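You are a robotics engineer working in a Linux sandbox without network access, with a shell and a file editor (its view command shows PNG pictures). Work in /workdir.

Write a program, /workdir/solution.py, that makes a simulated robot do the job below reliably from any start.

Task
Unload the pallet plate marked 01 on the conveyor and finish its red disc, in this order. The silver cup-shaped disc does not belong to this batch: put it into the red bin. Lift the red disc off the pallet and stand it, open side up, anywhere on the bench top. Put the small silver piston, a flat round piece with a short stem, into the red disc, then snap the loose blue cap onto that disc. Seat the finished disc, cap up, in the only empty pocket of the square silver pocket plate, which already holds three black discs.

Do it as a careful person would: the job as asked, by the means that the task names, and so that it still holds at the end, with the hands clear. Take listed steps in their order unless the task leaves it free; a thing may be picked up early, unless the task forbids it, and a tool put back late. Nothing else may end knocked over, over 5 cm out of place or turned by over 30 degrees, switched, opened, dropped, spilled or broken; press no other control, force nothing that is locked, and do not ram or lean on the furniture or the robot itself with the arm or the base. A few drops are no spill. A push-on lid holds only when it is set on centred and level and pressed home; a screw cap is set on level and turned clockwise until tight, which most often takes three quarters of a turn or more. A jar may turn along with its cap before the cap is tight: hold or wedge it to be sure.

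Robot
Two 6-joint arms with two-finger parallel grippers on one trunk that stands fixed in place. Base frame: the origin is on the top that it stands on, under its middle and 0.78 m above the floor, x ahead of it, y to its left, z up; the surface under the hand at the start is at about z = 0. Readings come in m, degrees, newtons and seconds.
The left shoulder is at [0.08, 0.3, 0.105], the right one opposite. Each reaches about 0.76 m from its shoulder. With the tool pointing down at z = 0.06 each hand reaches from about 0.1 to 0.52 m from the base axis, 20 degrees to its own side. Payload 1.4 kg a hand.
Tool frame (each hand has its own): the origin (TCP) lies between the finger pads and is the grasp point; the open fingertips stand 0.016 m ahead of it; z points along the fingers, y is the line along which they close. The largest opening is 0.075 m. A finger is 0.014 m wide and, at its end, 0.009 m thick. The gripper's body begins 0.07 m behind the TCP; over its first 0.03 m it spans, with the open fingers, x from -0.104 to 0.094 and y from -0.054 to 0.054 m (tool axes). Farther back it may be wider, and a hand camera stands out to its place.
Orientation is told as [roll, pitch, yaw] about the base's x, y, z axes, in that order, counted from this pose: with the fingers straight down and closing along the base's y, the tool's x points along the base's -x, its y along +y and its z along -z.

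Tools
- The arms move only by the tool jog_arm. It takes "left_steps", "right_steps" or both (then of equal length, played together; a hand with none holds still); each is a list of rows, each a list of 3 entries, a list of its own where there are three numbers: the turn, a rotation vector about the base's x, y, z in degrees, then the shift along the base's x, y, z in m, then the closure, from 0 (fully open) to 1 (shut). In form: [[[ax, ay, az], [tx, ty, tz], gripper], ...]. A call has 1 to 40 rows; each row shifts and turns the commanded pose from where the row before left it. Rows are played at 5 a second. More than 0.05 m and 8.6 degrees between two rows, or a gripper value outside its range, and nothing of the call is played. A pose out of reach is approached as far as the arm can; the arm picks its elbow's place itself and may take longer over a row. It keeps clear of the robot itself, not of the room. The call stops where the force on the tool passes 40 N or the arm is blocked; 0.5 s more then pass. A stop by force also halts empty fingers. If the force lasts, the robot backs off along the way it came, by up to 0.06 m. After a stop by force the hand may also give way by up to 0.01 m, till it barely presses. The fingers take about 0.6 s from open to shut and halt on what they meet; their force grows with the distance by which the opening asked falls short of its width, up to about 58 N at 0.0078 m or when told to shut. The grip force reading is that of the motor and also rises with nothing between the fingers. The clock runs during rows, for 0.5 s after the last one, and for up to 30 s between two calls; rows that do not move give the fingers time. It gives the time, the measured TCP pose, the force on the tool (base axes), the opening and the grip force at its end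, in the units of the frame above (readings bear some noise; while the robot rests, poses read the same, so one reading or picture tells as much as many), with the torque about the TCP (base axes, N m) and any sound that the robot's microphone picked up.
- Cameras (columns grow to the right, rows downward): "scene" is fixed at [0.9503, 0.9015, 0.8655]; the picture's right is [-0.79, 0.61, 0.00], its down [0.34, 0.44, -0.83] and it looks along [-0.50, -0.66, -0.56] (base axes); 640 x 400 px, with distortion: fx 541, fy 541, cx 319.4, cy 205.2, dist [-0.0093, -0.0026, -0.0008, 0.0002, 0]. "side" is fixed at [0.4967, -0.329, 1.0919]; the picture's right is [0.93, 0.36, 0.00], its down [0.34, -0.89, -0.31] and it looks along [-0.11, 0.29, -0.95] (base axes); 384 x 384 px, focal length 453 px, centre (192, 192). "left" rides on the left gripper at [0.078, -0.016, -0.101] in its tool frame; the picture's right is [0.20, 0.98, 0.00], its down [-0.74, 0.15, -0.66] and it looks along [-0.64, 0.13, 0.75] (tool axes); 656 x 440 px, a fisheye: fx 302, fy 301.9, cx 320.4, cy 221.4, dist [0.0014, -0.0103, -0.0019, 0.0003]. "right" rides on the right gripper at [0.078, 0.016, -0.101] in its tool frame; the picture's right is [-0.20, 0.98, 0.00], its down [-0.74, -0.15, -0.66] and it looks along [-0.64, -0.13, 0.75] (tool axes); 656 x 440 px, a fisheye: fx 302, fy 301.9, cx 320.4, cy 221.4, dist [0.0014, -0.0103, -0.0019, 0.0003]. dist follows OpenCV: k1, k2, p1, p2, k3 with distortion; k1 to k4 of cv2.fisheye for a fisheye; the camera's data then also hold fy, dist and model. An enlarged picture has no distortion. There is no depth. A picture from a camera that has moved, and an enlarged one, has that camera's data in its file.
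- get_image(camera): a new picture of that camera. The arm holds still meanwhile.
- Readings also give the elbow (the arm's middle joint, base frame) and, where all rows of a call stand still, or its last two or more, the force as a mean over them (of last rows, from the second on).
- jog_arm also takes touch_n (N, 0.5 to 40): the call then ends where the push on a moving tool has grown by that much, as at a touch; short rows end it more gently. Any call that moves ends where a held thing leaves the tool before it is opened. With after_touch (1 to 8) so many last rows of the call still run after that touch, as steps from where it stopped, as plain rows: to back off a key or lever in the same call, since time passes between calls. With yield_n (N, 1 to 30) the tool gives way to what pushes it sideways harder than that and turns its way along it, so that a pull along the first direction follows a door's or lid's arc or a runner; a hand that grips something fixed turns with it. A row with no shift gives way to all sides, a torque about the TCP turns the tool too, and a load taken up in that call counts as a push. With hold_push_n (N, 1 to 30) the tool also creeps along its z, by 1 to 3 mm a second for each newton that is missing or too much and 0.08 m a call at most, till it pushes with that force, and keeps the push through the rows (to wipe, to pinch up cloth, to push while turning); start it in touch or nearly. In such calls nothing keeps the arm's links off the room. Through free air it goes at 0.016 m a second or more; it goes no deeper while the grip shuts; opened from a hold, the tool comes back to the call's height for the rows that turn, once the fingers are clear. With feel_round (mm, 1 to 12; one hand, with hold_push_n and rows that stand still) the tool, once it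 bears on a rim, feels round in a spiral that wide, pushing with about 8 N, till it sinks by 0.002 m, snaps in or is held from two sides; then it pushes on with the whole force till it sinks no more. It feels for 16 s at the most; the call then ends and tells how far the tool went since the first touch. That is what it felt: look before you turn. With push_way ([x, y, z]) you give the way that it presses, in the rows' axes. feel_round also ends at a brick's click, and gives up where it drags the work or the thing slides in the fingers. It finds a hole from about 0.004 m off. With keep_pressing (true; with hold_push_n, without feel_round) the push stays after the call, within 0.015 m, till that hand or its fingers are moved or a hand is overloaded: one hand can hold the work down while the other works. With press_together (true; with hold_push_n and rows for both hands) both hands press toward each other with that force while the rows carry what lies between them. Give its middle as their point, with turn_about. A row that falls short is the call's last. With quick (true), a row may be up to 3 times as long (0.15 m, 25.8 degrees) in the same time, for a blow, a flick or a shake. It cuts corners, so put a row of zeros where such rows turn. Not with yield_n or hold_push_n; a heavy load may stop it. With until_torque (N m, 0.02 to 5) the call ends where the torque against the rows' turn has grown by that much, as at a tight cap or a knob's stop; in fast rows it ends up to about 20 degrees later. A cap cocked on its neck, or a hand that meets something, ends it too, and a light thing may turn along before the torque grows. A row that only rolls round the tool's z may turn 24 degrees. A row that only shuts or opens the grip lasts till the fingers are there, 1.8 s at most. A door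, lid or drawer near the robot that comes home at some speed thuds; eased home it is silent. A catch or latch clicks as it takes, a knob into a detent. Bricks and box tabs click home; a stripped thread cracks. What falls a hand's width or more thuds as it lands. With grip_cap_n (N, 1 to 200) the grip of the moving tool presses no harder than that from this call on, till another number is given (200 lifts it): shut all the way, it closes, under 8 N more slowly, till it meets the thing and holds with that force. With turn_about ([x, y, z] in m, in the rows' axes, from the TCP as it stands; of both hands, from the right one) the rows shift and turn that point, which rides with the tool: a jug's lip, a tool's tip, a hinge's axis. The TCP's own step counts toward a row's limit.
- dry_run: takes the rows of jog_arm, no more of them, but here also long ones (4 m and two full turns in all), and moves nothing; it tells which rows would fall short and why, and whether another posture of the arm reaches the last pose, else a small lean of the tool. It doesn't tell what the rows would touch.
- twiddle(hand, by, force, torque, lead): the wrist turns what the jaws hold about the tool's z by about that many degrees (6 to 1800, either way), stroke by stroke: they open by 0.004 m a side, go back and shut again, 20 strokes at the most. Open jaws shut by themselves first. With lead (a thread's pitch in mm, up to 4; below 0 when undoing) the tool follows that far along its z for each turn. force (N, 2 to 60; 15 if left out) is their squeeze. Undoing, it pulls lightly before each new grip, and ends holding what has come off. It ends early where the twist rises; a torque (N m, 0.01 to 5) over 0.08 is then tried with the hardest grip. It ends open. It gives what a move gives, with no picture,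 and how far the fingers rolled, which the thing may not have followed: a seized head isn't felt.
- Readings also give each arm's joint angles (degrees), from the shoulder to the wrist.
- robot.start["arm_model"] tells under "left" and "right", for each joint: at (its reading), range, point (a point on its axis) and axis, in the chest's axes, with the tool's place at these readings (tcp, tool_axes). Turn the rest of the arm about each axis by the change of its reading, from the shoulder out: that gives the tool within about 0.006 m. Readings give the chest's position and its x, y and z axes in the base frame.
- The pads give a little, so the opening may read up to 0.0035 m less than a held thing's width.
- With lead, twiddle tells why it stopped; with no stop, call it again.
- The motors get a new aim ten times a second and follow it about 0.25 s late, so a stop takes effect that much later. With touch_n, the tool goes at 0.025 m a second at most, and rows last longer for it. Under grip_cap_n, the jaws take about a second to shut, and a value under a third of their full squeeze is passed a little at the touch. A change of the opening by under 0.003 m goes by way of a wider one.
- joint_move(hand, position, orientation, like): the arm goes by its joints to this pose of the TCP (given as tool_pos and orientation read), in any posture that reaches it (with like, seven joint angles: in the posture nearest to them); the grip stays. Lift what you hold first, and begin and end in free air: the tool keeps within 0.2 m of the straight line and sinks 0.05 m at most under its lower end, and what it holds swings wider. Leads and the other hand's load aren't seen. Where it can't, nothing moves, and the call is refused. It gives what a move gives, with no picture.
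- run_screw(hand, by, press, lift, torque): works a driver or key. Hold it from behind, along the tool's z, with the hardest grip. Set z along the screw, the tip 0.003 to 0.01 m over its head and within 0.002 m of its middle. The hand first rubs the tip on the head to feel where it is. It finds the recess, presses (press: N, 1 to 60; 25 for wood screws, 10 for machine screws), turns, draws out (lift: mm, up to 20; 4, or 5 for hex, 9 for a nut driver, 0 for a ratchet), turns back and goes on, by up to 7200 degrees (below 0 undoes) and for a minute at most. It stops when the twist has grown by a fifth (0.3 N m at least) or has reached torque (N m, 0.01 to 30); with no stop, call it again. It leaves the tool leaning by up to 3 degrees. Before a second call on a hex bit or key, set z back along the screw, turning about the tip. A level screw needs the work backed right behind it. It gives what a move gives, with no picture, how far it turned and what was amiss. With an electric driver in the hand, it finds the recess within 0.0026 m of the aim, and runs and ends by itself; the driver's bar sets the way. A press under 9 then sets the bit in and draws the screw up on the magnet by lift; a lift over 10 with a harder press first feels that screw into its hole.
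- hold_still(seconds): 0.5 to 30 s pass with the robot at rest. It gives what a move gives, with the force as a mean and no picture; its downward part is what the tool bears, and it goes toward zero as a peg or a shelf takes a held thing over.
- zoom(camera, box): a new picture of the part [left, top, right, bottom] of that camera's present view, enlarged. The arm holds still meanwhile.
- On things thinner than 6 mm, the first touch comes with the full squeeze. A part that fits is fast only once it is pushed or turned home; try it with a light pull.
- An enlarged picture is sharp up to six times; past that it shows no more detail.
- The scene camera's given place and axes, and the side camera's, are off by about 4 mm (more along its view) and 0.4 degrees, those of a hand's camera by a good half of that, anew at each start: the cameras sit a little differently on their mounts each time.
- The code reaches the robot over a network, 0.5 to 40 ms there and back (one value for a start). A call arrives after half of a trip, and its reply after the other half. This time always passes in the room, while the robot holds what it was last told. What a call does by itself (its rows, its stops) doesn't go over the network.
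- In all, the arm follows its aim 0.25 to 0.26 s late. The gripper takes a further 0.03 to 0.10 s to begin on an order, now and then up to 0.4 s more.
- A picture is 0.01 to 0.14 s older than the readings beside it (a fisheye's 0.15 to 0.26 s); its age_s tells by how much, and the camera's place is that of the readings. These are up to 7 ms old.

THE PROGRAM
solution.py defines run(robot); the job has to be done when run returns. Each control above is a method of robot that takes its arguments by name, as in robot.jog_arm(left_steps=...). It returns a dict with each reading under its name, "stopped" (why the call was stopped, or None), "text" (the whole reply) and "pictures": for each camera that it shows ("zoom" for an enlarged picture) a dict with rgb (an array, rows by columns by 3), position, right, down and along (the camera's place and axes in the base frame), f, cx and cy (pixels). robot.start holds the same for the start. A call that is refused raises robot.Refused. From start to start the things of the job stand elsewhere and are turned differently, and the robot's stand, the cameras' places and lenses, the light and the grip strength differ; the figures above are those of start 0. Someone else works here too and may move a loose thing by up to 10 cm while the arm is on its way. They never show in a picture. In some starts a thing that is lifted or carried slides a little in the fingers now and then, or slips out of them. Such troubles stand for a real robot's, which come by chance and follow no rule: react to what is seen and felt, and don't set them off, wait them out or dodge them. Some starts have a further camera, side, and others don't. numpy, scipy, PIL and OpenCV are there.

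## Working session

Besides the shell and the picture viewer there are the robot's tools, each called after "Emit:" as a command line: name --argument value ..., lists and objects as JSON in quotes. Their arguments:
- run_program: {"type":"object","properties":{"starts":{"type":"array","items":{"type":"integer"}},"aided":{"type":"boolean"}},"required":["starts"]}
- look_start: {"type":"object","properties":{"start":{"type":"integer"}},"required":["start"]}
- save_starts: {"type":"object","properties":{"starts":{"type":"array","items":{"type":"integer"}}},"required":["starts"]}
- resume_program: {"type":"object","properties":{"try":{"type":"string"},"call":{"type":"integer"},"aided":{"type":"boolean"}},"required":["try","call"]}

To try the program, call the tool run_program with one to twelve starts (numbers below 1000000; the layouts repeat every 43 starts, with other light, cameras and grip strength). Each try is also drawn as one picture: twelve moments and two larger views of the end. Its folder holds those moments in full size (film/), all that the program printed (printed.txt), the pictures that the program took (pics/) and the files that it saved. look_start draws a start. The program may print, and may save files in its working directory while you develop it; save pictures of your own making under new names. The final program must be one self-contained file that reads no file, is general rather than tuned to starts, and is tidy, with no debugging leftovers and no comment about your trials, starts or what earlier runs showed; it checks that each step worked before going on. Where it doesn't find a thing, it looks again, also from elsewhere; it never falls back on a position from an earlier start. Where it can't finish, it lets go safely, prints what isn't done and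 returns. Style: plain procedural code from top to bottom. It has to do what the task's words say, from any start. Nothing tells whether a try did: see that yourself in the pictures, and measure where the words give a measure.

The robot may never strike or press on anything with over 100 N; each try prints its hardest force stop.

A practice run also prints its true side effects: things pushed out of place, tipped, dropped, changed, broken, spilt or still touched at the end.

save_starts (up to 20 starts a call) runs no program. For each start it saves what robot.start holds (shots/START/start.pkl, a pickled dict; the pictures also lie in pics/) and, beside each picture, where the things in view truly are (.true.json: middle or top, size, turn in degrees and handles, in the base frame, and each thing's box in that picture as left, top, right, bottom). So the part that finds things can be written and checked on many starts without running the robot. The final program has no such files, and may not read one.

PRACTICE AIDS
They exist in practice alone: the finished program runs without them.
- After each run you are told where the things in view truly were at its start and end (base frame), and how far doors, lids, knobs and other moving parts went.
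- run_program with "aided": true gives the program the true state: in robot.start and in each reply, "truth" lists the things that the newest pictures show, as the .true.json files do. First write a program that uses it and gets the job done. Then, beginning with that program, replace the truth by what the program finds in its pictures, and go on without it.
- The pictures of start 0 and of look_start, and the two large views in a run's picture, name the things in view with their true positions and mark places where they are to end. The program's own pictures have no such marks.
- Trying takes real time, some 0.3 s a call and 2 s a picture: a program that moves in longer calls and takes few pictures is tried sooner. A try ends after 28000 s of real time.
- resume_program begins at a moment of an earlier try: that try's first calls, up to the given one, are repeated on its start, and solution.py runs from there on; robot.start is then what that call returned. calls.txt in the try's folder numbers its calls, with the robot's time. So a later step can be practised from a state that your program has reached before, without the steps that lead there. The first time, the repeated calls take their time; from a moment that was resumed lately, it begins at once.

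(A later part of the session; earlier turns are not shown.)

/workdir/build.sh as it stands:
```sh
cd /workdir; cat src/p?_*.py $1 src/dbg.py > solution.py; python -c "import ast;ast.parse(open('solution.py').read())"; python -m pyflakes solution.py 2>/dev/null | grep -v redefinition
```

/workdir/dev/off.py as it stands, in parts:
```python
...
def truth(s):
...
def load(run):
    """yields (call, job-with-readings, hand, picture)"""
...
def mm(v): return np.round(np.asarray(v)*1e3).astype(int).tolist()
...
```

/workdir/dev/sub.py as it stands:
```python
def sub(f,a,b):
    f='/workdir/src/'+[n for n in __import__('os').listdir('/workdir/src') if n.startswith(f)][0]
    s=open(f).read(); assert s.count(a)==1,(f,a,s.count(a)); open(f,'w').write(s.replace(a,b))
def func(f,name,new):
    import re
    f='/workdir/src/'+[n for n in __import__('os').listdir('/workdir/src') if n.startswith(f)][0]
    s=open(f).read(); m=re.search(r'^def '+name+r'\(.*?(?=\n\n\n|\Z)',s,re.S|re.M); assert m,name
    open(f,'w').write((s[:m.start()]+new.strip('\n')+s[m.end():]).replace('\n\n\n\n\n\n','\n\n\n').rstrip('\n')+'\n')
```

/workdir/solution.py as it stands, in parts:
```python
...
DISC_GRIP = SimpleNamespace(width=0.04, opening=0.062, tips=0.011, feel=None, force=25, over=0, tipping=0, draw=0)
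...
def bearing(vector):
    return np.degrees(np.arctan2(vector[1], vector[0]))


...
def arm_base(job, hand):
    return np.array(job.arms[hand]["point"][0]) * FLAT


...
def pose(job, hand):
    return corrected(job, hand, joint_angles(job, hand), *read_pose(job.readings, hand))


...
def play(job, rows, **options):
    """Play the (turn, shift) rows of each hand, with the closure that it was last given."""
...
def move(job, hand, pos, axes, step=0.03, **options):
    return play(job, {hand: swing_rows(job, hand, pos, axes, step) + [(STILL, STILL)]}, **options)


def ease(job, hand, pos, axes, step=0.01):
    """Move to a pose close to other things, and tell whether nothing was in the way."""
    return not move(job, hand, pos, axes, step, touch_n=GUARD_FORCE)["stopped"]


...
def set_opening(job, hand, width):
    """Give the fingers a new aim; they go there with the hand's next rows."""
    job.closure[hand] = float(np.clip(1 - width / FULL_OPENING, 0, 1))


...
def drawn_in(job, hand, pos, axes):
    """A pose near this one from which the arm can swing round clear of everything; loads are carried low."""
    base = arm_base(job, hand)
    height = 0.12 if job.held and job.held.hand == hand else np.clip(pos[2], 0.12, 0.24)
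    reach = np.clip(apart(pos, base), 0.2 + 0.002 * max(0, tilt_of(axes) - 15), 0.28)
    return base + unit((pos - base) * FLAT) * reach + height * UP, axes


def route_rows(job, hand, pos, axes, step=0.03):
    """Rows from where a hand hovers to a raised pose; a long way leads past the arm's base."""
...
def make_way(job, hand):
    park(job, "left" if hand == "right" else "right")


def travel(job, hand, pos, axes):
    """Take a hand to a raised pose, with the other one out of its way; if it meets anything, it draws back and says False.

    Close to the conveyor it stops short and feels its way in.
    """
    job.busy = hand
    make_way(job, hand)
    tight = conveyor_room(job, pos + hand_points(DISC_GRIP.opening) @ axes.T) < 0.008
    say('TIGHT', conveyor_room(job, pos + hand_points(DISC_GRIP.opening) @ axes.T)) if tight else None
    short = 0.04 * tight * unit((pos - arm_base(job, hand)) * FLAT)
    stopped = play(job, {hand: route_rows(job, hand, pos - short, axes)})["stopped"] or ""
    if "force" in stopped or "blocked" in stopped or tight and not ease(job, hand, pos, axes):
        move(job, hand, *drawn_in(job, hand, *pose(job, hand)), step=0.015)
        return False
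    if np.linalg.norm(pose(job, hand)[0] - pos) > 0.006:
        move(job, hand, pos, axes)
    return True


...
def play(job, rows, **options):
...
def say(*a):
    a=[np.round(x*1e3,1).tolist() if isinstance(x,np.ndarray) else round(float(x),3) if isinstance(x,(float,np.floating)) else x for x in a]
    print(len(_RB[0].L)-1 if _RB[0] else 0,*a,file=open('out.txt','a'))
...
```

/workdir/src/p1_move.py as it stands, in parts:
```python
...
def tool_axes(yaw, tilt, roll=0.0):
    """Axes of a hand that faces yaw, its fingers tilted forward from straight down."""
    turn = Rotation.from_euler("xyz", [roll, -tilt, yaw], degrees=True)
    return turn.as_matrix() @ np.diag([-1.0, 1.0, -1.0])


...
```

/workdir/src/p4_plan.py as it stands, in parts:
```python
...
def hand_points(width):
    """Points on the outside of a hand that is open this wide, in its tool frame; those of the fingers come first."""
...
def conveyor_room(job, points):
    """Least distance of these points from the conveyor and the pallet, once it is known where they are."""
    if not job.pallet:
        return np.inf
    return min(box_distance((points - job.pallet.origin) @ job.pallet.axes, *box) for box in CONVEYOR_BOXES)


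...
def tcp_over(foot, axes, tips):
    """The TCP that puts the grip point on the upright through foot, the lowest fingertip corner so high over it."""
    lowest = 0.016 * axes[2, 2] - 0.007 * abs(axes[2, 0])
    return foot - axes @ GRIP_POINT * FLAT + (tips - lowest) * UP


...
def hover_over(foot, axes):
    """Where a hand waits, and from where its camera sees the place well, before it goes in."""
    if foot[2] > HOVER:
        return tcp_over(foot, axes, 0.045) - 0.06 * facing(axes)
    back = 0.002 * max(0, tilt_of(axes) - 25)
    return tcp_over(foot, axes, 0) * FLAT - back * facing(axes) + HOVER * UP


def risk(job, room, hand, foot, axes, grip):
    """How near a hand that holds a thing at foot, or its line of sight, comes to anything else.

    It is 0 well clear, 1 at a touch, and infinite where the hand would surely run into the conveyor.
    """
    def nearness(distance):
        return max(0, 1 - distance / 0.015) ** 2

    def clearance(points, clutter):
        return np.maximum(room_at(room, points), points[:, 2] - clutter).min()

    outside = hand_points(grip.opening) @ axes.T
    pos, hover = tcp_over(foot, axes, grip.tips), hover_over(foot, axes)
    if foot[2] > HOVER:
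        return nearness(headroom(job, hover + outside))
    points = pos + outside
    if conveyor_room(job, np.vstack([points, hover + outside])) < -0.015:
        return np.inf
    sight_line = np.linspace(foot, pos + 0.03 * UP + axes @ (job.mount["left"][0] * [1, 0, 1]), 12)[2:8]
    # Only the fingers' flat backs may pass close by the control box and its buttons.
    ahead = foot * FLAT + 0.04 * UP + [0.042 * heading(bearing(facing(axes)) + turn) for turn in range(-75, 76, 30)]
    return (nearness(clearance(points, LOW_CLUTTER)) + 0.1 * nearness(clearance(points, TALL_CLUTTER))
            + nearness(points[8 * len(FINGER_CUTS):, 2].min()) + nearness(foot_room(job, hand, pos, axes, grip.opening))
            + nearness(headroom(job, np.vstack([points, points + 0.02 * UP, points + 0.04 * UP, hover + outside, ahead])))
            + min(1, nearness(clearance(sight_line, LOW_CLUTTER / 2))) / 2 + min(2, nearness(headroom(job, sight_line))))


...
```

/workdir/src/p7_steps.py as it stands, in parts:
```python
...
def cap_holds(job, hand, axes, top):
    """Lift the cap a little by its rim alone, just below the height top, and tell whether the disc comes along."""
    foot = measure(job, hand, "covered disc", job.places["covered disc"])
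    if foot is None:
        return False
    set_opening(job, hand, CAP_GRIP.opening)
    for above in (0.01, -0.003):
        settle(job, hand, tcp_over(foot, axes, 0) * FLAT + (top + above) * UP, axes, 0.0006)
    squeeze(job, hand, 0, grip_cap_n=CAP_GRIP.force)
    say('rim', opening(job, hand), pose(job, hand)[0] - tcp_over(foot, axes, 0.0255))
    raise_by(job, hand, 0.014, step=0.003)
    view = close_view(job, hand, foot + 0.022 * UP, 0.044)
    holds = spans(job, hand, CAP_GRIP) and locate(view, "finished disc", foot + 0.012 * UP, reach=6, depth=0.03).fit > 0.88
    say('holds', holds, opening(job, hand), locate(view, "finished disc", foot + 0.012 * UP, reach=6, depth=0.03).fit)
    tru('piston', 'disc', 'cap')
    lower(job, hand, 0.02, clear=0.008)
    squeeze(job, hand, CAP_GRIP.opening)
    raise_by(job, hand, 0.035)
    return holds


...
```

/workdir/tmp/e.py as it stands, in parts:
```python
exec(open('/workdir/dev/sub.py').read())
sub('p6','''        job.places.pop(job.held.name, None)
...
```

```bash
cd /workdir && python dev/sum.py 064 | sed -E 's/(blk )+/blk+ /g'; grep -E "holds|rim |UNHEARD|TIGHT" runs/064_*/out.txt | cut -c1-160; cat dev/off.py; cat > tmp/deep.py <<'E'
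exec(open('/workdir/dev/off.py').read())
L,EX=pickle.load(open('/workdir/runs/063_start155/log.pkl','rb'))
job=SimpleNamespace(pallet=SimpleNamespace(origin=np.array([0.564,0,0]),axes=np.eye(3)))
for x in (0.49,0.50,0.514,0.52,0.53,0.54,0.55,0.57):
  for y in (0.02,-0.12):
    out=[]
    for tilt in (25,30,35,40,45,50,55):
        axes=tool_axes(0,tilt); foot=np.array([x,y,0]); o=hand_points(0.062)@axes.T
        out.append('%d:%d/%d'%(tilt,1e3*conveyor_room(job,tcp_over(foot,axes,0.011)+o),1e3*conveyor_room(job,hover_over(foot,axes)+o)))
    print(x,y,*out)
E
python tmp/deep.py
```

```text
064_start105 14:DISCARD 47:STAND down 72:INSERT tip8 117:SNAP cap7.2F pressF centre pressF centre pressF 216:SEAT pk[-0.1,1.5,1.0]4.039 | 257 calls 480s
064_start119 10:DISCARD 44:STAND down 67:INSERT tip8 114:SNAP cap4.8F centre pressF centre pressF centre pressF 223:SNAP pressF centre pressF centre pressF 291:SEAT pk[-0.8,-1.1,3.8]4.104 | 327 calls 571s
064_start155 12:DISCARD 44:STAND down 70:INSERT tip8 126:SNAP cap4.3F pressF centre pressF centre pressF 221:SEAT 255:reach 258:reach 268:reach 273:LOST-finished 273:SEAT down pk[-1.7,1.0,5.5]3.47 | 363 calls 697s
064_start158 11:DISCARD 43:STAND down 67:INSERT tip8 121:SNAP cap6.0F centre pressF centre pressF centre pressF 234:SEAT pk[0.0,-2.1,3.3]4.444 | 278 calls 505s
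runs/064_start105/out.txt:155 SNAP-UNHEARD
runs/064_start105/out.txt:209 rim 0.039 [-0.3, -0.2, -1.5]
runs/064_start105/out.txt:211 holds True 0.039 1.0
runs/064_start119/out.txt:169 SNAP-UNHEARD
runs/064_start119/out.txt:217 rim 0.039 [0.2, 0.7, -0.3]
runs/064_start119/out.txt:219 holds False 0.021 0.975
runs/064_start119/out.txt:284 rim 0.039 [-0.1, -0.1, -0.6]
runs/064_start119/out.txt:286 holds True 0.039 0.992
runs/064_start155/out.txt:165 SNAP-UNHEARD
runs/064_start155/out.txt:214 rim 0.038 [-0.3, 0.5, 1.0]
runs/064_start155/out.txt:216 holds True 0.038 0.992
runs/064_start158/out.txt:178 SNAP-UNHEARD
runs/064_start158/out.txt:227 rim 0.039 [0.2, 0.3, -3.5]
runs/064_start158/out.txt:229 holds True 0.039 0.992
import pickle,glob,json,os,time,sys
for _f in sorted(glob.glob('/workdir/src/p*.py')): exec(compile(open(_f).read(),_f,'exec'))
def say(*a): pass
def keep(*a,**k): pass
def truth(s):
    T={}
    for f in glob.glob(f'/workdir/shots/{s%43}/pics/*.true.json'):
        for t in json.load(open(f))['things']:
            p=np.array(t.get('centre',t.get('top'))); n=t['name']
            if n=='piston': T['piston']=p*FLAT
            if 'second pocket' in n: T['pocket']=p; T['cap']=p*FLAT+[-.097,-.193,0]
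            if n=='rejects bin': T['bin']=p*FLAT; T['binyaw']=t['yaw']
            if n=='disc' and p[2]>.1: T.setdefault('d',[]).append(p*FLAT+.149*UP)
    d=sorted(T.pop('d'),key=lambda p:p[1]); T['silver']=d[0]; T['red']=d[-1]
    return T
def load(run):
    """yields (call, job-with-readings, hand, picture)"""
    L=pickle.load(open(run+'/log.pkl','rb')); L,EX=L if isinstance(L,tuple) else (L,[]); files=sorted(glob.glob(run+'/pics/*.png')); st=dict(L[0][2]); st['pictures']=dict(st['pictures'])
    if 'arm_model' not in st: st=pickle.load(open(f"/workdir/shots/{int(run.split('start')[1])%43}/start.pkl",'rb'))
    else:
        for c in HANDS: st['pictures'][c]=dict(st['pictures'][c],rgb=cv2.imread(run+f'/pics/000_{c}.png')[:,:,::-1])
    job=new_job(SimpleNamespace(start=st)); files=[f for f in files if not os.path.basename(f).startswith('000_')]; out=[]; i=0
    for n,(name,k,r) in enumerate(L):
        if n==0: continue
        job.readings.update({a:b for a,b in r.items() if a.startswith(('left','right'))})
        if name in('get_image','zoom'):
            f=files[i]; i+=1
            if k['camera'] in HANDS:
                pic=dict(list(r['pictures'].values())[0],rgb=cv2.imread(f)[:,:,::-1].copy())
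                v=make_view(job,k['camera'],pic); v.call=n; v.file=f; v.truth=r.get('truth'); out.append(v)
    return job,out,L,EX
def wide(v):
    v.slopes=slopes_of(v.rgb,1.1); v.bare=bare_bench(v); return v
def tile(ims,cols,out,sc=1):
    ims=[cv2.resize(i,None,fx=sc,fy=sc,interpolation=cv2.INTER_AREA) if sc!=1 else i for i in ims]
    H=max(i.shape[0] for i in ims);W=max(i.shape[1] for i in ims)
    ims=[cv2.copyMakeBorder(i,0,H-i.shape[0],0,W-i.shape[1],0) for i in ims]
    while len(ims)%cols: ims.append(np.zeros_like(ims[0]))
    cv2.imwrite('/workdir/tmp/'+out,np.vstack([np.hstack(ims[i:i+cols]) for i in range(0,len(ims),cols)]))
def mm(v): return np.round(np.asarray(v)*1e3).astype(int).tolist()
def wide(v):
    v.slopes=slopes_of(v.rgb,1.1); v.bare=bare_bench(v); v.colour=channels(v.rgb,1.0); v.colour-=np.median(v.colour[(v.bare if v.bare.any() else v.usable)>0],0); return v
def show(*a,**k): pass
def tru(*a): pass
0.49 0.02 25:-4/15 30:-5/30 35:-1/46 40:9/61 45:19/75 50:30/87 55:41/98
0.49 -0.12 25:-4/15 30:-5/30 35:-1/46 40:9/61 45:19/75 50:30/87 55:41/98
0.5 0.02 25:-14/7 30:-5/21 35:-5/36 40:0/51 45:9/65 50:20/77 55:31/88
0.5 -0.12 25:-14/7 30:-5/21 35:-5/36 40:0/51 45:9/65 50:20/77 55:31/88
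0.514 0.02 25:-19/-6 30:-13/7 35:-9/22 40:-6/37 45:-4/51 50:6/63 55:17/75
0.514 -0.12 25:-19/-5 30:-13/7 35:-9/22 40:-6/37 45:-4/51 50:6/63 55:17/75
0.52 0.02 25:-19/-6 30:-13/1 35:-9/16 40:-6/31 45:-8/45 50:0/57 55:11/69
0.52 -0.12 25:-19/-5 30:-13/1 35:-9/16 40:-6/31 45:-5/45 50:0/57 55:11/69
0.53 0.02 25:-19/-6 30:-13/-4 35:-9/6 40:-6/21 45:-8/35 50:-8/48 55:1/59
0.53 -0.12 25:-19/-5 30:-13/-4 35:-9/6 40:-6/21 45:-5/35 50:-5/48 55:1/59
0.54 0.02 25:-19/-12 30:-22/-4 35:-15/-1 40:-7/11 45:-8/25 50:-8/38 55:-7/49
0.54 -0.12 25:-19/-12 30:-22/-4 35:-15/-1 40:-7/11 45:-5/25 50:-5/38 55:-5/49
0.55 0.02 25:-19/-16 30:-22/-9 35:-25/-1 40:-17/1 45:-9/15 50:-8/29 55:-7/40
0.55 -0.12 25:-19/-16 30:-22/-9 35:-25/-1 40:-17/1 45:-9/15 50:-5/29 55:-5/40
0.57 0.02 25:-26/-26 30:-22/-25 35:-25/-13 40:-27/-3 45:-29/-4 50:-21/9 55:-12/21
0.57 -0.12 25:-26/-26 30:-22/-25 35:-25/-13 40:-27/-3 45:-29/-4 50:-21/9 55:-12/21
```

```bash
cd /workdir && python - <<'E'
exec(open('/workdir/dev/sub.py').read())
sub('p4','if conveyor_room(job, np.vstack([points, hover + outside])) < -0.015:','if conveyor_room(job, np.vstack([points, hover + outside]) - [0.015, 0, 0]) < 0:')
sub('p7','for above in (0.01, -0.003):','for above in (0.01, -0.0038):')
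E
sed -n '/^def risk/,/^def reachable/p' src/p4_plan.py; grep -h "plan" runs/05[5-9]*/out.txt runs/06[0-4]*/out.txt | awk '$4>=35' | awk '{print $4}' | sort | uniq -c; grep -l "second pocket" /dev/null; python - <<'E'
exec(open('/workdir/dev/off.py').read())
for s in range(43):
    T=truth(s)
    if max(T['pocket'][0],T['piston'][0],T['bin'][0])>0.45 or T['piston'][1]-T['red'][1]>0.17 and T['piston'][0]>0.33: print(s,mm(T['pocket']),mm(T['piston']),mm(T['bin']),mm(T['red']))
E
```

```text
def risk(job, room, hand, foot, axes, grip):
    """How near a hand that holds a thing at foot, or its line of sight, comes to anything else.

    It is 0 well clear, 1 at a touch, and infinite where the hand would surely run into the conveyor.
    """
    def nearness(distance):
        return max(0, 1 - distance / 0.015) ** 2

    def clearance(points, clutter):
        return np.maximum(room_at(room, points), points[:, 2] - clutter).min()

    outside = hand_points(grip.opening) @ axes.T
    pos, hover = tcp_over(foot, axes, grip.tips), hover_over(foot, axes)
    if foot[2] > HOVER:
        return nearness(headroom(job, hover + outside))
    points = pos + outside
    if conveyor_room(job, np.vstack([points, hover + outside]) - [0.015, 0, 0]) < 0:
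        return np.inf
    sight_line = np.linspace(foot, pos + 0.03 * UP + axes @ (job.mount["left"][0] * [1, 0, 1]), 12)[2:8]
    # Only the fingers' flat backs may pass close by the control box and its buttons.
    ahead = foot * FLAT + 0.04 * UP + [0.042 * heading(bearing(facing(axes)) + turn) for turn in range(-75, 76, 30)]
    return (nearness(clearance(points, LOW_CLUTTER)) + 0.1 * nearness(clearance(points, TALL_CLUTTER))
            + nearness(points[8 * len(FINGER_CUTS):, 2].min()) + nearness(foot_room(job, hand, pos, axes, grip.opening))
            + nearness(headroom(job, np.vstack([points, points + 0.02 * UP, points + 0.04 * UP, hover + outside, ahead])))
            + min(1, nearness(clearance(sight_line, LOW_CLUTTER / 2))) / 2 + min(2, nearness(headroom(job, sight_line))))


def reachable(job, hand, foot, axes, grip):
     39 35
    139 40
     67 45
     18 50
     45 55
1 [530, 123, 8] [404, 262, 0] [479, -170, 0] [564, 111, 149]
3 [544, -27, 8] [414, 201, 0] [567, -340, 0] [564, -39, 149]
7 [523, 73, 8] [396, 220, 0] [546, -240, 0] [564, 61, 149]
10 [347, 158, 8] [339, 340, 0] [302, -265, 0] [564, 111, 149]
13 [486, 73, 8] [302, 264, 0] [509, -240, 0] [564, 61, 149]
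24 [463, 73, 8] [301, 234, 0] [343, -265, 0] [564, 61, 149]
26 [347, 41, 8] [278, 121, 0] [465, -227, 0] [564, 61, 149]
29 [514, 73, 8] [426, 139, 0] [419, -251, 0] [564, 61, 149]
30 [347, 22, 8] [355, 267, 0] [299, -340, 0] [564, 61, 149]
31 [347, 205, 8] [392, 299, 0] [359, -246, 0] [564, 61, 149]
32 [517, 123, 8] [386, 242, 0] [472, -187, 0] [564, 111, 149]
36 [524, 73, 8] [458, 97, 0] [547, -240, 0] [564, 61, 149]
38 [347, 166, 8] [238, 316, 0] [456, -79, 0] [564, 11, 149]
41 [496, 123, 8] [338, 160, 0] [404, -256, 0] [564, 111, 149]
```

```bash
cd /workdir && python - <<'E'
exec(open('/workdir/dev/sub.py').read())
sub('p4','- [0.015, 0, 0]) < 0:','- [0.03, 0, 0]) < 0:')
E
cat > tmp/tight.py <<'E'


_find_pallet = find_pallet
def find_pallet(job):
    ok = _find_pallet(job)
    if ok:
        hand = job.busy
        foot = job.pallet.origin + [0.0, 0.0, 0]
        axes = tool_axes(bearing(foot - arm_base(job, hand)) * 0.5, 30)
        set_opening(job, hand, DISC_GRIP.opening)
        say('TEST travel', travel(job, hand, hover_over(foot, axes), axes), pose(job, hand)[0])
    return ok
E
sh build.sh tmp/tight.py; python -c "import ast;ast.parse(open('/workdir/solution.py').read())"
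```

```text
(no output)
```

Emit:
run_program --starts '[347,345,380,390]' --aided true

```text
start 347: the program ran to its end; ended at 366 s after 296 calls; force stops 1, the hardest at 40 N; side effects: pallet was pushed out of place; picture: runs/065_start347/film.png
truly, at the start (base frame, m): disc middle [0.564, -0.165, 0.161], turned 0.0 degrees; rejects bin middle [0.567, -0.34, 0.025], turned 0.0 degrees; disc middle [0.564, -0.039, 0.161], turned 0.0 degrees; work bench top [0.225, 0.25, 0.0], turned 0.0 degrees; piston middle [0.414, 0.201, 0.008], turned 81.0 degrees; silver plate second pocket top [0.544, -0.027, 0.008], turned 0.0 degrees; conveyor start button middle [0.432, 0.288, 0.06], slid to -0.0 (shut 0.0, open 0.004); belt speed dial middle [0.441, 0.335, 0.064], turned to 0.0 degrees (shut -45.0, open 45.0); conveyor stop button middle [0.432, 0.249, 0.06], slid to -0.0 (shut 0.0, open 0.004); emergency stop middle [0.49, 0.249, 0.081], slid to 0.0 (shut 0.0, open 0.008); destination switch middle [0.443, 0.403, 0.064], turned to -45.0 degrees (shut -45.0, open 45.0); cap middle [0.447, -0.22, 0.004], turned 0.0 degrees; main switch middle [0.496, 0.403, 0.064], turned to 90.0 degrees (shut 0.0, open 90.0); disc tray middle [0.265, 0.4, 0.008], turned 0.0 degrees; pallet gate middle [0.471, 0.5, 0.135], slid to 0.0 (shut 0.0, open 0.024); disc middle [0.544, -0.093, 0.019], turned 0.0 degrees
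truly, at the end (base frame, m): disc middle [0.567, -0.344, 0.016], turned -65.0 degrees; rejects bin middle [0.567, -0.34, 0.025], turned 0.0 degrees; disc middle [0.559, -0.047, 0.148], turned -13.0 degrees; work bench top [0.225, 0.25, 0.0], turned 0.0 degrees; piston middle [0.414, 0.201, 0.008], turned 81.0 degrees; silver plate second pocket top [0.544, -0.027, 0.008], turned 0.0 degrees; disc tray middle [0.265, 0.4, 0.008], turned 0.0 degrees; destination switch middle [0.443, 0.403, 0.064], turned to -45.0 degrees (shut -45.0, open 45.0); pallet gate middle [0.471, 0.5, 0.135], slid to 0.0 (shut 0.0, open 0.024); measure button middle [0.336, 0.61, 0.027], slid to -0.0 (shut 0.0, open 0.004); belt speed dial middle [0.441, 0.335, 0.064], turned to 0.0 degrees (shut -45.0, open 45.0); conveyor start button middle [0.432, 0.288, 0.06], slid to -0.0 (shut 0.0, open 0.004); main switch middle [0.496, 0.403, 0.064], turned to 90.0 degrees (shut 0.0, open 90.0); conveyor stop button middle [0.432, 0.249, 0.06], slid to -0.0 (shut 0.0, open 0.004); cap middle [0.411, -0.201, 0.004], turned 83.0 degrees; emergency stop middle [0.49, 0.249, 0.081], slid to 0.0 (shut 0.0, open 0.008)
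truly, parts that move: conveyor start button slides from 0 (shut) to 4 (open) mm: -0 at the start, -0 to -0 on the way, -0 at the end; belt speed dial turns from -45 (shut) to 45 (open) degrees: 0 at the start, 0 to 0 on the way, 0 at the end; conveyor stop button slides from 0 (shut) to 4 (open) mm: -0 at the start, -0 to -0 on the way, -0 at the end; emergency stop slides from 0 (shut) to 8 (open) mm: 0 at the start, 0 to 0 on the way, 0 at the end; destination switch turns from -45 (shut) to 45 (open) degrees: -45 at the start, -45 to -45 on the way, -45 at the end; main switch turns from 0 (shut) to 90 (open) degrees: 90 at the start, 90 to 90 on the way, 90 at the end; pallet gate slides from 0 (shut) to 24 (open) mm: 0 at the start, 0 to 0 on the way, 0 at the end; measure button slides from 0 (shut) to 4 (open) mm: -0 at the start, -0 to -0 on the way, -0 at the end
Trying again: put the silver disc into the red bin
Trying again: stand the red disc on the bench
Trying again: stand the red disc on the bench
Trying again: stand the red disc on the bench
Trying again: stand the red disc on the bench
Trying again: stand the red disc on the bench
Not done: stand the red disc on the bench
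Not done: put the piston into the red disc
Not done: snap the loose cap onto the red disc
Not done: seat the finished disc in the empty pocket

start 345: the program ran to its end; ended at 325 s after 207 calls; force stops 1, the hardest at 43 N; side effects: none; picture: runs/065_start345/film.png
truly, at the start (base frame, m): disc middle [0.564, -0.015, 0.161], turned 0.0 degrees; rejects bin middle [0.479, -0.17, 0.025], turned 171.0 degrees; disc middle [0.564, 0.111, 0.161], turned 0.0 degrees; work bench top [0.225, 0.4, 0.0], turned 0.0 degrees; piston middle [0.404, 0.262, 0.008], turned -87.0 degrees; silver plate second pocket top [0.53, 0.123, 0.008], turned 0.0 degrees; conveyor stop button middle [0.432, 0.399, 0.06], slid to -0.0 (shut 0.0, open 0.004); emergency stop middle [0.49, 0.399, 0.081], slid to 0.0 (shut 0.0, open 0.008); conveyor start button middle [0.432, 0.438, 0.06], slid to -0.0 (shut 0.0, open 0.004); belt speed dial middle [0.441, 0.485, 0.064], turned to 0.0 degrees (shut -45.0, open 45.0); parts scale middle [0.588, -0.35, 0.009], turned 0.0 degrees; cap middle [0.433, -0.07, 0.004], turned 0.0 degrees; destination switch middle [0.443, 0.553, 0.064], turned to -45.0 degrees (shut -45.0, open 45.0); main switch middle [0.496, 0.553, 0.064], turned to 90.0 degrees (shut 0.0, open 90.0); cap middle [0.596, 0.123, 0.031], turned 0.0 degrees; disc middle [0.596, 0.123, 0.019], turned 0.0 degrees
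truly, at the end (base frame, m): disc middle [0.479, -0.162, 0.016], turned -16.0 degrees; rejects bin middle [0.479, -0.17, 0.025], turned 171.0 degrees; disc middle [0.527, 0.124, 0.021], turned -8.0 degrees; work bench top [0.225, 0.4, 0.0], turned 0.0 degrees; piston middle [0.527, 0.124, 0.021], turned -100.0 degrees; silver plate second pocket top [0.529, 0.123, 0.008], turned 0.0 degrees; disc tray middle [0.265, 0.55, 0.008], turned 0.0 degrees; conveyor start button middle [0.432, 0.438, 0.06], slid to -0.0 (shut 0.0, open 0.004); conveyor stop button middle [0.432, 0.399, 0.06], slid to -0.0 (shut 0.0, open 0.004); belt speed dial middle [0.441, 0.485, 0.064], turned to 0.0 degrees (shut -45.0, open 45.0); destination switch middle [0.443, 0.553, 0.064], turned to -45.0 degrees (shut -45.0, open 45.0); emergency stop middle [0.49, 0.399, 0.081], slid to 0.0 (shut 0.0, open 0.008); main switch middle [0.496, 0.553, 0.064], turned to 90.0 degrees (shut 0.0, open 90.0); pallet gate middle [0.471, 0.65, 0.135], slid to 0.0 (shut 0.0, open 0.024); parts scale middle [0.588, -0.35, 0.009], turned 0.0 degrees; parts scale tare button middle [0.64, -0.412, 0.019], slid to -0.0 (shut 0.0, open 0.002)
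truly, parts that move: conveyor stop button slides from 0 (shut) to 4 (open) mm: -0 at the start, -0 to -0 on the way, -0 at the end; emergency stop slides from 0 (shut) to 8 (open) mm: 0 at the start, 0 to 0 on the way, 0 at the end; conveyor start button slides from 0 (shut) to 4 (open) mm: -0 at the start, -0 to -0 on the way, -0 at the end; belt speed dial turns from -45 (shut) to 45 (open) degrees: 0 at the start, 0 to 0 on the way, 0 at the end; destination switch turns from -45 (shut) to 45 (open) degrees: -45 at the start, -45 to -45 on the way, -45 at the end; main switch turns from 0 (shut) to 90 (open) degrees: 90 at the start, 90 to 90 on the way, 90 at the end; parts scale tare button slides from 0 (shut) to 2 (open) mm: -0 at the start, -0 to -0 on the way, -0 at the end; pallet gate slides from 0 (shut) to 24 (open) mm: 0 at the start, 0 to 0 on the way, 0 at the end

start 380: the program ran to its end; ended at 412 s after 237 calls; force stops 1, the hardest at 41 N; side effects: none; picture: runs/065_start380/film.png
truly, at the start (base frame, m): disc middle [0.564, -0.065, 0.161], turned 0.0 degrees; rejects bin middle [0.547, -0.24, 0.025], turned 0.0 degrees; disc middle [0.564, 0.061, 0.161], turned 0.0 degrees; work bench top [0.225, 0.35, 0.0], turned 0.0 degrees; piston middle [0.458, 0.097, 0.008], turned -166.0 degrees; silver plate second pocket top [0.524, 0.073, 0.008], turned 0.0 degrees; conveyor stop button middle [0.432, 0.349, 0.06], slid to -0.0 (shut 0.0, open 0.004); emergency stop middle [0.49, 0.349, 0.081], slid to 0.0 (shut 0.0, open 0.008); conveyor start button middle [0.432, 0.388, 0.06], slid to -0.0 (shut 0.0, open 0.004); belt speed dial middle [0.441, 0.435, 0.064], turned to 0.0 degrees (shut -45.0, open 45.0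); destination switch middle [0.443, 0.503, 0.064], turned to -45.0 degrees (shut -45.0, open 45.0); cap middle [0.427, -0.12, 0.004], turned 0.0 degrees; main switch middle [0.496, 0.503, 0.064], turned to 90.0 degrees (shut 0.0, open 90.0); parts scale middle [0.588, -0.4, 0.009], turned 0.0 degrees; disc tray middle [0.265, 0.5, 0.008], turned 0.0 degrees; cap middle [0.59, 0.073, 0.031], turned 0.0 degrees
truly, at the end (base frame, m): disc middle [0.536, -0.239, 0.016], turned -21.0 degrees; rejects bin middle [0.547, -0.24, 0.025], turned 0.0 degrees; disc middle [0.525, 0.074, 0.021], turned 59.0 degrees; work bench top [0.225, 0.35, 0.0], turned 0.0 degrees; piston middle [0.524, 0.074, 0.021], turned -91.0 degrees; silver plate second pocket top [0.524, 0.073, 0.008], turned 0.0 degrees; disc tray middle [0.265, 0.5, 0.008], turned 0.0 degrees; destination switch middle [0.443, 0.503, 0.064], turned to -45.0 degrees (shut -45.0, open 45.0); conveyor stop button middle [0.432, 0.349, 0.06], slid to -0.0 (shut 0.0, open 0.004); pallet gate middle [0.471, 0.6, 0.135], slid to 0.0 (shut 0.0, open 0.024); emergency stop middle [0.49, 0.349, 0.081], slid to 0.0 (shut 0.0, open 0.008); measure button middle [0.336, 0.71, 0.027], slid to -0.0 (shut 0.0, open 0.004); parts scale middle [0.588, -0.4, 0.009], turned 0.0 degrees
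truly, parts that move: conveyor stop button slides from 0 (shut) to 4 (open) mm: -0 at the start, -0 to -0 on the way, -0 at the end; emergency stop slides from 0 (shut) to 8 (open) mm: 0 at the start, 0 to 0 on the way, 0 at the end; conveyor start button slides from 0 (shut) to 4 (open) mm: -0 at the start, -0 to -0 on the way, -0 at the end; belt speed dial turns from -45 (shut) to 45 (open) degrees: 0 at the start, 0 to 0 on the way, 0 at the end; destination switch turns from -45 (shut) to 45 (open) degrees: -45 at the start, -45 to -45 on the way, -45 at the end; main switch turns from 0 (shut) to 90 (open) degrees: 90 at the start, 90 to 90 on the way, 90 at the end; parts scale tare button slides from 0 (shut) to 2 (open) mm: -0 at the start, -0 to -0 on the way, -0 at the end; pallet gate slides from 0 (shut) to 24 (open) mm: 0 at the start, 0 to 0 on the way, 0 at the end
Slipped from the fingers: finished disc
Trying again: seat the finished disc in the empty pocket

start 390: the program ran to its end; ended at 442 s after 278 calls; force stops 1, the hardest at 42 N; side effects: none; picture: runs/065_start390/film.png
truly, at the start (base frame, m): disc middle [0.564, -0.165, 0.161], turned 0.0 degrees; rejects bin middle [0.567, -0.34, 0.025], turned 0.0 degrees; disc middle [0.564, -0.039, 0.161], turned 0.0 degrees; work bench top [0.225, 0.25, 0.0], turned 0.0 degrees; piston middle [0.414, 0.201, 0.008], turned 81.0 degrees; silver plate second pocket top [0.544, -0.027, 0.008], turned 0.0 degrees; conveyor start button middle [0.432, 0.288, 0.06], slid to -0.0 (shut 0.0, open 0.004); belt speed dial middle [0.441, 0.335, 0.064], turned to 0.0 degrees (shut -45.0, open 45.0); conveyor stop button middle [0.432, 0.249, 0.06], slid to -0.0 (shut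 0.0, open 0.004); emergency stop middle [0.49, 0.249, 0.081], slid to 0.0 (shut 0.0, open 0.008); destination switch middle [0.443, 0.403, 0.064], turned to -45.0 degrees (shut -45.0, open 45.0); cap middle [0.447, -0.22, 0.004], turned 0.0 degrees; main switch middle [0.496, 0.403, 0.064], turned to 90.0 degrees (shut 0.0, open 90.0); disc tray middle [0.265, 0.4, 0.008], turned 0.0 degrees; pallet gate middle [0.471, 0.5, 0.135], slid to 0.0 (shut 0.0, open 0.024); disc middle [0.544, -0.093, 0.019], turned 0.0 degrees
truly, at the end (base frame, m): disc middle [0.565, -0.355, 0.016], turned 30.0 degrees; rejects bin middle [0.57, -0.344, 0.025], turned 0.0 degrees; disc middle [0.541, -0.027, 0.021], turned -31.0 degrees; work bench top [0.225, 0.25, 0.0], turned 0.0 degrees; piston middle [0.541, -0.027, 0.021], turned -8.0 degrees; silver plate second pocket top [0.543, -0.027, 0.008], turned 0.0 degrees; disc tray middle [0.265, 0.4, 0.008], turned 0.0 degrees; destination switch middle [0.443, 0.403, 0.064], turned to -45.0 degrees (shut -45.0, open 45.0); pallet gate middle [0.471, 0.5, 0.135], slid to 0.0 (shut 0.0, open 0.024); belt speed dial middle [0.441, 0.335, 0.064], turned to 0.0 degrees (shut -45.0, open 45.0); conveyor start button middle [0.432, 0.288, 0.06], slid to -0.0 (shut 0.0, open 0.004); main switch middle [0.496, 0.403, 0.064], turned to 90.0 degrees (shut 0.0, open 90.0); conveyor stop button middle [0.432, 0.249, 0.06], slid to -0.0 (shut 0.0, open 0.004); emergency stop middle [0.49, 0.249, 0.081], slid to 0.0 (shut 0.0, open 0.008); parts scale middle [0.588, -0.5, 0.009], turned 0.0 degrees
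truly, parts that move: conveyor start button slides from 0 (shut) to 4 (open) mm: -0 at the start, -0 to -0 on the way, -0 at the end; belt speed dial turns from -45 (shut) to 45 (open) degrees: 0 at the start, 0 to 0 on the way, 0 at the end; conveyor stop button slides from 0 (shut) to 4 (open) mm: -0 at the start, -0 to -0 on the way, -0 at the end; emergency stop slides from 0 (shut) to 8 (open) mm: 0 at the start, 0 to 0 on the way, 0 at the end; destination switch turns from -45 (shut) to 45 (open) degrees: -45 at the start, -45 to -45 on the way, -45 at the end; main switch turns from 0 (shut) to 90 (open) degrees: 90 at the start, 90 to 90 on the way, 90 at the end; pallet gate slides from 0 (shut) to 24 (open) mm: 0 at the start, 0 to 0 on the way, 0 at the end; measure button slides from 0 (shut) to 4 (open) mm: -0 at the start, -0 to -0 on the way, -0 at the end
```

```bash
cd /workdir && python dev/sum.py 065 | sed -E 's/(blk )+/blk+ /g'; for s in 347 345 380 390; do echo == $s; grep -B3 -A1 -E "TEST" runs/065_start$s/out.txt | cut -c1-200; grep -E "TIGHT" runs/065_start$s/out.txt | cut -c1-100; done; sed -n '/TEST/,$p' runs/065_start347/out.txt | head -60 | cut -c1-200; python - <<'E'
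import pickle
for s in (347,345):
    L,EX=pickle.load(open(f'/workdir/runs/065_start{s}/log.pkl','rb'))
    for n,(name,k,r) in enumerate(L[:34]):
        if name=='jog_arm' and n>12: print(s,n,[(h,len(k[h])) for h in k if 'steps' in h],r['left_tool_pos'],r['left_orientation'],r['right_tool_pos'],r['right_orientation'],(r['stopped'] or '')[:50])
E
```

```text
065_start345 11:DISCARD 20:STOP(the force on the tool passed i) 39:risk1.0 47:STAND down 74:INSERT tip7 123:SNAP cap4.0F pressT 167:SEAT pk[-1.6,-0.0,2.9]4.355 | 207 calls 401s
065_start347 11:DISCARD 20:STOP(the force on the tool passed i) 21:thud 47:reach 54:reach 71:reach 78:DISCARD 113:risk0.8 121:STAND 138:reach 142:reach 153:reach 159:STAND 169:reach 172:reach 181:reach 186:STAND 196:reach 199:reach 208:reach 213:STAND 223:reach 226:reach 235:reach 240:STAND 250:reach 253:reach 262:reach 267:STAND 277:reach 280:reach 289:reach | 296 calls 584s
065_start380 11:DISCARD 20:STOP(the force on the tool passed i) 47:STAND down 72:INSERT tip7 126:SNAP 129:risk0.9 cap5.4F pressT 174:SEAT 195:LOST-finished 198:SEAT pk[-2.3,-2.0,4.8]4.5 | 237 calls 492s
065_start390 11:DISCARD 20:STOP(the force on the tool passed i) 47:STAND down 70:INSERT 73:risk3.4 82:risk3.5 87:risk5.9 88:risk1.9 92:risk2.6 down tip7 171:SNAP cap5.9F pressT 232:SEAT 233:risk1.6 237:risk1.5 239:risk1.3 244:risk1.3 254:risk1.2 260:BUMP-overhang pk[-3.2,0.5,6.1]2.776 | 278 calls 539s
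== 347
19 TIGHT -0.026
20       # stopped in row 8 (right hand): the force on the tool passed its limit at 40 N (the readings are from after the stop); the commanded pose is now the measured one
21       # heard: thud
21 TEST travel False [319.6, -187.4, 121.7]
22 plan right 35 [0] 0.224 0.104 
19 TIGHT -0.026
== 345
18      -> [572.6, 1.7, 150.0] offset [0.0, -0.2, 0.0, 0.1, -0.6, 2.1, -3.5]
18 TIGHT -0.027
20       # stopped in row 3 (left hand): the force on the tool passed its limit at 43 N (the readings are from after the stop); the commanded pose is now the measured one
21 TEST travel False [319.6, 184.6, 119.9]
23 plan right 50 [0] 0.329 0.119 
18 TIGHT -0.027
== 380
18      -> [548.9, -71.6, 149.8] offset [0.0, 0.2, 0.0, 0.8, 2.0, -2.8, -0.2]
18 TIGHT -0.029
20       # stopped in row 3 (left hand): the force on the tool passed its limit at 41 N (the readings are from after the stop); the commanded pose is now the measured one
21 TEST travel False [303.8, 152.4, 121.1]
23 plan right 40 [0] 0.258 0.108 
18 TIGHT -0.029
== 390
18      -> [558.8, -163.6, 149.1] offset [0.0, 0.6, 0.0, 0.2, 1.3, 0.8, -1.5]
18 TIGHT -0.026
20       # stopped in row 3 (right hand): the force on the tool passed its limit at 42 N (the readings are from after the stop); the commanded pose is now the measured one
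21 TEST travel False [324.9, -188.7, 119.6]
22 plan right 35 [0] 0.223 0.103 
18 TIGHT -0.026
21 TEST travel False [319.6, -187.4, 121.7]
22 plan right 35 [0] 0.224 0.104 
24 confirm right red disc on the pallet [563.1, -34.9, 149.5] [(0.83, [552.0, -53.0, 142.0])]
25    fit r red disc on the pallet 0.25 [550.4, -51.9, 140.5] ax [-0.7, 1.6] d [-1.2, 0.9, -2.0] err [-9, -5, 16] 32
26    fit r red disc on the pallet 0.386 [594.8, -18.7, 113.6] ax [3.2, -0.8] d [31.7, 16.2, -35.9] err [36, 28, -11] 32
26 confirm right silver disc on the pallet [560.6, -161.5, 149.0] []
27    fit r silver disc on the pallet 0.53 [590.0, -171.3, 111.4] ax [-11.6, 4.9] d [29.5, -9.8, -37.7] err [31, -124, -14] 32
29 confirm left silver disc on the pallet None [(0.42, [646.0, 62.0, 149.0]), (0.39, [679.0, 13.0, 149.0]), (0.39, [555.0, 89.0, 149.0])]
30    fit l silver disc on the pallet 0.47 [716.4, 40.9, 144.5] ax [-1.5, -0.2] d [70.2, -21.5, -5.0] err [157, 88, 19] 32
31    fit l silver disc on the pallet 0.396 [743.1, -12.1, 141.7] ax [4.1, 2.3] d [63.7, -25.4, -7.8] err [184, 35, 17] 32
32 confirm right silver disc on the pallet None [(0.11, [658.0, -121.0, 149.0]), (0.1, [583.0, -161.0, 149.0])]
33    fit r silver disc on the pallet 0.59 [732.6, -87.4, 141.3] ax [11.4, -0.1] d [74.9, 33.7, -8.2] err [174, -40, 16] 32
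34    fit r silver disc on the pallet 0.209 [601.5, -143.7, 138.4] ax [2.9, 2.4] d [18.4, 17.7, -11.1] err [43, -97, 13] 32
36 confirm left silver disc on the pallet None [(0.37, [689.0, -35.0, 149.0]), (0.36, [481.0, 64.0, 149.0]), (0.34, [680.0, -81.0, 149.0])]
37    fit l silver disc on the pallet 0.328 [738.6, -59.1, 140.0] ax [-3.6, 1.0] d [49.5, -24.1, -9.5] err [180, -12, 15] 32
38    fit l silver disc on the pallet 0.351 [500.9, 44.7, 135.2] ax [-3.3, -1.0] d [19.4, -19.0, -14.3] err [-58, 92, 10] 32
39 confirm right silver disc on the pallet None [(0.34, [444.0, -0.0, 149.0]), (0.33, [505.0, 79.0, 149.0]), (0.3, [467.0, 47.0, 149.0])]
40    fit r silver disc on the pallet 0.336 [493.2, 51.0, 131.4] ax [-0.1, -1.9] d [49.2, 51.3, -18.1] err [-66, 98, 6] 32
41    fit r silver disc on the pallet 0.388 [469.1, 47.9, 167.3] ax [0.8, 1.2] d [-35.9, -31.2, 17.8] err [-90, 95, 42] 32
43 confirm left silver disc on the pallet None []
44 confirm right silver disc on the pallet None [(0.35, [444.0, -76.0, 149.0]), (0.35, [437.0, -35.0, 149.0]), (0.34, [667.0, 36.0, 149.0])]
45    fit r silver disc on the pallet 0.388 [470.3, -66.2, 145.8] ax [2.3, 1.1] d [26.4, 9.5, -3.7] err [-89, -19, 21] 32
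46    fit r silver disc on the pallet 0.433 [443.2, -29.7, 140.7] ax [4.9, -1.5] d [6.2, 5.2, -8.8] err [-116, 17, 16] 32
47       # left hand out of reach, approached as far as the arm can: row 3 (row 3: joint 4 at its end (1 is at the shoulder); short by 0.003 m and 1.0 degrees) | right hand out of reach, approached as
48 confirm left silver disc on the pallet None [(0.4, [691.0, -41.0, 149.0]), (0.36, [680.0, 7.0, 149.0]), (0.34, [548.0, 88.0, 149.0])]
49    fit l silver disc on the pallet 0.328 [696.6, -45.8, 141.8] ax [-5.5, -0.1] d [5.6, -4.9, -7.7] err [138, 1, 17] 32
50    fit l silver disc on the pallet 0.284 [640.0, 29.7, 166.1] ax [-1.6, 0.4] d [-39.7, 22.6, 16.6] err [81, 77, 41] 32
51 confirm right silver disc on the pallet None [(0.35, [682.0, -70.0, 149.0]), (0.32, [690.0, -17.0, 149.0]), (0.3, [665.0, -106.0, 149.0])]
52    fit r silver disc on the pallet 0.351 [724.1, -58.5, 148.2] ax [-0.2, -0.1] d [42.0, 11.0, -1.3] err [165, -12, 23] 32
53    fit r silver disc on the pallet 0.306 [784.1, 12.4, 137.1] ax [-1.5, -1.3] d [94.3, 29.3, -12.4] err [225, 59, 12] 32
54       # left hand out of reach, approached as far as the arm can: row 2 (row 2: joint 4 at its end (1 is at the shoulder); short by 0.011 m and 3.0 degrees)
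55 confirm left silver disc on the pallet None [(0.39, [690.0, -51.0, 149.0]), (0.37, [686.0, 1.0, 149.0]), (0.34, [492.0, 69.0, 149.0])]
56    fit l silver disc on the pallet 0.343 [657.3, -25.0, 151.5] ax [-4.0, -1.9] d [-32.8, 25.9, 2.0] err [98, 22, 26] 32
57    fit l silver disc on the pallet 0.291 [630.8, 32.0, 168.8] ax [-0.8, 0.1] d [-55.2, 31.2, 19.3] err [72, 79, 44] 32
58 confirm right silver disc on the pallet None [(0.34, [687.0, -69.0, 149.0]), (0.3, [670.0, -105.0, 149.0]), (0.27, [471.0, -124.0, 149.0])]
59    fit r silver disc on the pallet 0.313 [646.6, -79.6, 164.8] ax [1.4, 0.4] d [-39.9, -10.9, 15.3] err [88, -33, 40] 32
60    fit r silver disc on the pallet 0.306 [728.5, -94.3, 141.5] ax [4.0, -2.3] d [58.4, 10.9, -8.0] err [169, -47, 16] 32
62 confirm left silver disc on the pallet None []
63 confirm right silver disc on the pallet None [(0.38, [543.0, 90.0, 149.0]), (0.32, [659.0, 50.0, 149.0]), (0.32, [588.0, 86.0, 149.0])]
64    fit r silver disc on the pallet 0.552 [522.3, 69.9, 158.8] ax [-3.7, -7.9] d [-21.0, -19.7, 9.3] err [-37, 117, 34] 32
65    fit r silver disc on the pallet 0.313 [701.7, 72.7, 136.0] ax [-5.5, 0.6] d [42.6, 23.0, -13.5] err [143, 120, 11] 32
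67 confirm left silver disc on the pallet None [(0.42, [507.0, 76.0, 149.0]), (0.42, [663.0, 42.0, 149.0]), (0.42, [567.0, 89.0, 149.0])]
68    fit l silver disc on the pallet 0.366 [559.9, 59.1, 134.7] ax [3.5, -1.8] d [53.1, -16.4, -14.8] err [1, 106, 10] 32
69    fit l silver disc on the pallet 0.649 [657.6, 42.5, 148.4] ax [7.0, 2.3] d [-5.1, 0.2, -1.1] err [99, 90, 23] 32
70 confirm right silver disc on the pallet None []
71       # left hand out of reach, approached as far as the arm can: row 9 (row 9: joint 4 at its end (1 is at the shoulder); short by 0.011 m and 3.0 degrees) | right hand out of reach, approached as
72 confirm left silver disc on the pallet None []
73 confirm right silver disc on the pallet None []
75 confirm left silver disc on the pallet None []
76 confirm right silver disc on the pallet None [(0.41, [439.0, -35.0, 149.0]), (0.41, [478.0, 55.0, 149.0]), (0.4, [551.0, 92.0, 149.0])]
77    fit r silver disc on the pallet 0.381 [467.6, -22.4, 147.7] ax [-0.7, 3.5] d [28.5, 12.5, -1.8] err [-91, 25, 23] 32
78    fit r silver disc on the pallet 0.388 [462.0, 46.9, 154.6] ax [-0.1, -0.0] d [-16.2, -8.6, 5.1] err [-97, 94, 30] 32
78 ===== discard_silver_disc
80 plan right 30 [0] 0.547 0.457 
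82 confirm right bin [600.9, -355.5, 0.0] [(0.89, [558.0, -344.0, 0.0])]
83 plan right 20 [0] 0.784 0.754 
83    filled 0.0
85 confirm left silver disc None [(0.52, [547.0, 191.0, 0.0])]
86    fit l silver disc 0.29 [557.5, 192.1, -14.4] ax [2.7, 0.3] d [10.8, 1.1, -14.4] err [-2, 239, -139] 32
87    fit l tipped silver disc 0.79 [579.5, 172.7, 10.9] ax [0.1, 57.3] d [32.8, -18.3, 10.9] err [20, 220, -114] 32
347 14 [('right_steps', 13)] [0.222, 0.4372, 0.1946] [-0.3, -12.7, 40.1] [0.4587, -0.1072, 0.2973] [0.8, -45.3, 26.0] 
347 15 [('right_steps', 2)] [0.222, 0.4372, 0.1946] [-0.3, -12.7, 40.1] [0.4565, -0.1001, 0.296] [1.0, -44.7, 26.5] 
347 20 [('right_steps', 8)] [0.2219, 0.4372, 0.1946] [-0.2, -12.6, 40.1] [0.5004, -0.1067, 0.1249] [2.4, -30.8, 9.4] stopped in row 8 (right hand): the force on the to
347 21 [('right_steps', 14)] [0.2219, 0.4372, 0.1946] [-0.2, -12.6, 40.1] [0.3251, -0.1815, 0.1272] [2.7, -31.3, 9.4] 
347 23 [('right_steps', 9)] [0.2219, 0.4372, 0.1946] [-0.2, -12.6, 40.1] [0.4668, -0.1847, 0.2995] [2.2, -45.9, 12.7] 
347 28 [('left_steps', 18), ('right_steps', 18)] [0.1846, 0.1242, 0.1966] [-0.5, -12.8, -54.9] [0.2577, -0.4123, 0.2014] [1.1, -16.1, -31.1] 
345 14 [('left_steps', 13)] [0.4722, 0.1833, 0.2865] [-3.0, -42.6, -14.2] [0.2262, -0.4419, 0.1985] [-0.4, -13.9, -40.3] 
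345 19 [('left_steps', 9)] [0.5071, 0.0945, 0.1198] [1.8, -29.3, -9.0] [0.2261, -0.4419, 0.1985] [-0.4, -13.9, -40.4] 
345 20 [('left_steps', 7)] [0.5077, 0.1006, 0.1268] [4.9, -27.8, -8.8] [0.2261, -0.4419, 0.1985] [-0.5, -13.9, -40.4] stopped in row 3 (left hand): the force on the too
345 21 [('left_steps', 16)] [0.3149, 0.1774, 0.1181] [2.8, -27.0, -8.9] [0.2261, -0.4418, 0.1985] [-0.5, -13.9, -40.3] 
345 22 [('left_steps', 15)] [0.2308, 0.4354, 0.1984] [-2.4, -13.3, 44.1] [0.2261, -0.4418, 0.1985] [-0.5, -13.9, -40.4] 
345 24 [('right_steps', 23)] [0.2309, 0.4353, 0.1985] [-2.4, -13.3, 44.1] [0.4386, -0.0779, 0.2903] [0.3, -43.4, 29.9] 
345 29 [('right_steps', 5)] [0.2309, 0.4353, 0.1986] [-2.4, -13.3, 44.1] [0.5029, -0.0539, 0.2083] [3.7, -44.5, 26.7] 
345 31 [('right_steps', 9)] [0.2309, 0.4353, 0.1986] [-2.4, -13.3, 44.1] [0.5586, -0.022, 0.1759] [4.7, -45.4, 25.8] 
345 32 [('right_steps', 2)] [0.2309, 0.4353, 0.1986] [-2.4, -13.3, 44.1] [0.5564, -0.0235, 0.171] [5.0, -44.8, 25.3] 
345 33 [('right_steps', 5)] [0.231, 0.4352, 0.1986] [-2.4, -13.3, 44.1] [0.5552, -0.0225, 0.1738] [5.4, -44.9, 25.1] 
```

```bash
cd /workdir && python - <<'E'
exec(open('/workdir/dev/sub.py').read())
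sub('p4','''    if conveyor_room(job, np.vstack([points, hover + outside]) - [0.03, 0, 0]) < 0:
''','''    if conveyor_room(job, np.vstack([points - [0.03, 0, 0], hover + outside])) < 0:
''')
func('p1','travel','''def travel(job, hand, pos, axes):
    """Take a hand to a raised pose, with the other one out of its way; if it meets anything, it draws back and says False.

    To a pose close to the conveyor it feels its way out from near the arm's base.
    """
    job.busy = hand
    make_way(job, hand)
    tight = conveyor_room(job, pos + hand_points(DISC_GRIP.opening) @ axes.T) < 0.01
    say('TIGHT', conveyor_room(job, pos + hand_points(DISC_GRIP.opening) @ axes.T)) if conveyor_room(job, pos + hand_points(DISC_GRIP.opening) @ axes.T) < 0.03 else None
    end = drawn_in(job, hand, pos, axes)[0] if tight else pos
    stopped = play(job, {hand: route_rows(job, hand, end, axes)})["stopped"] or ""
    if "force" in stopped or "blocked" in stopped or tight and not ease(job, hand, pos, axes):
        move(job, hand, *drawn_in(job, hand, *pose(job, hand)), step=0.015)
        return False
    if np.linalg.norm(pose(job, hand)[0] - pos) > 0.006:
        move(job, hand, pos, axes)
    return True
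''')
E
sed -i 's/job.pallet.origin + \[0.0, 0.0, 0\]/job.pallet.origin + [-0.02, 0.0, 0]/' tmp/tight.py; sh build.sh tmp/tight.py; python -c "import ast;ast.parse(open('/workdir/solution.py').read())"
```

```text
(no output)
```

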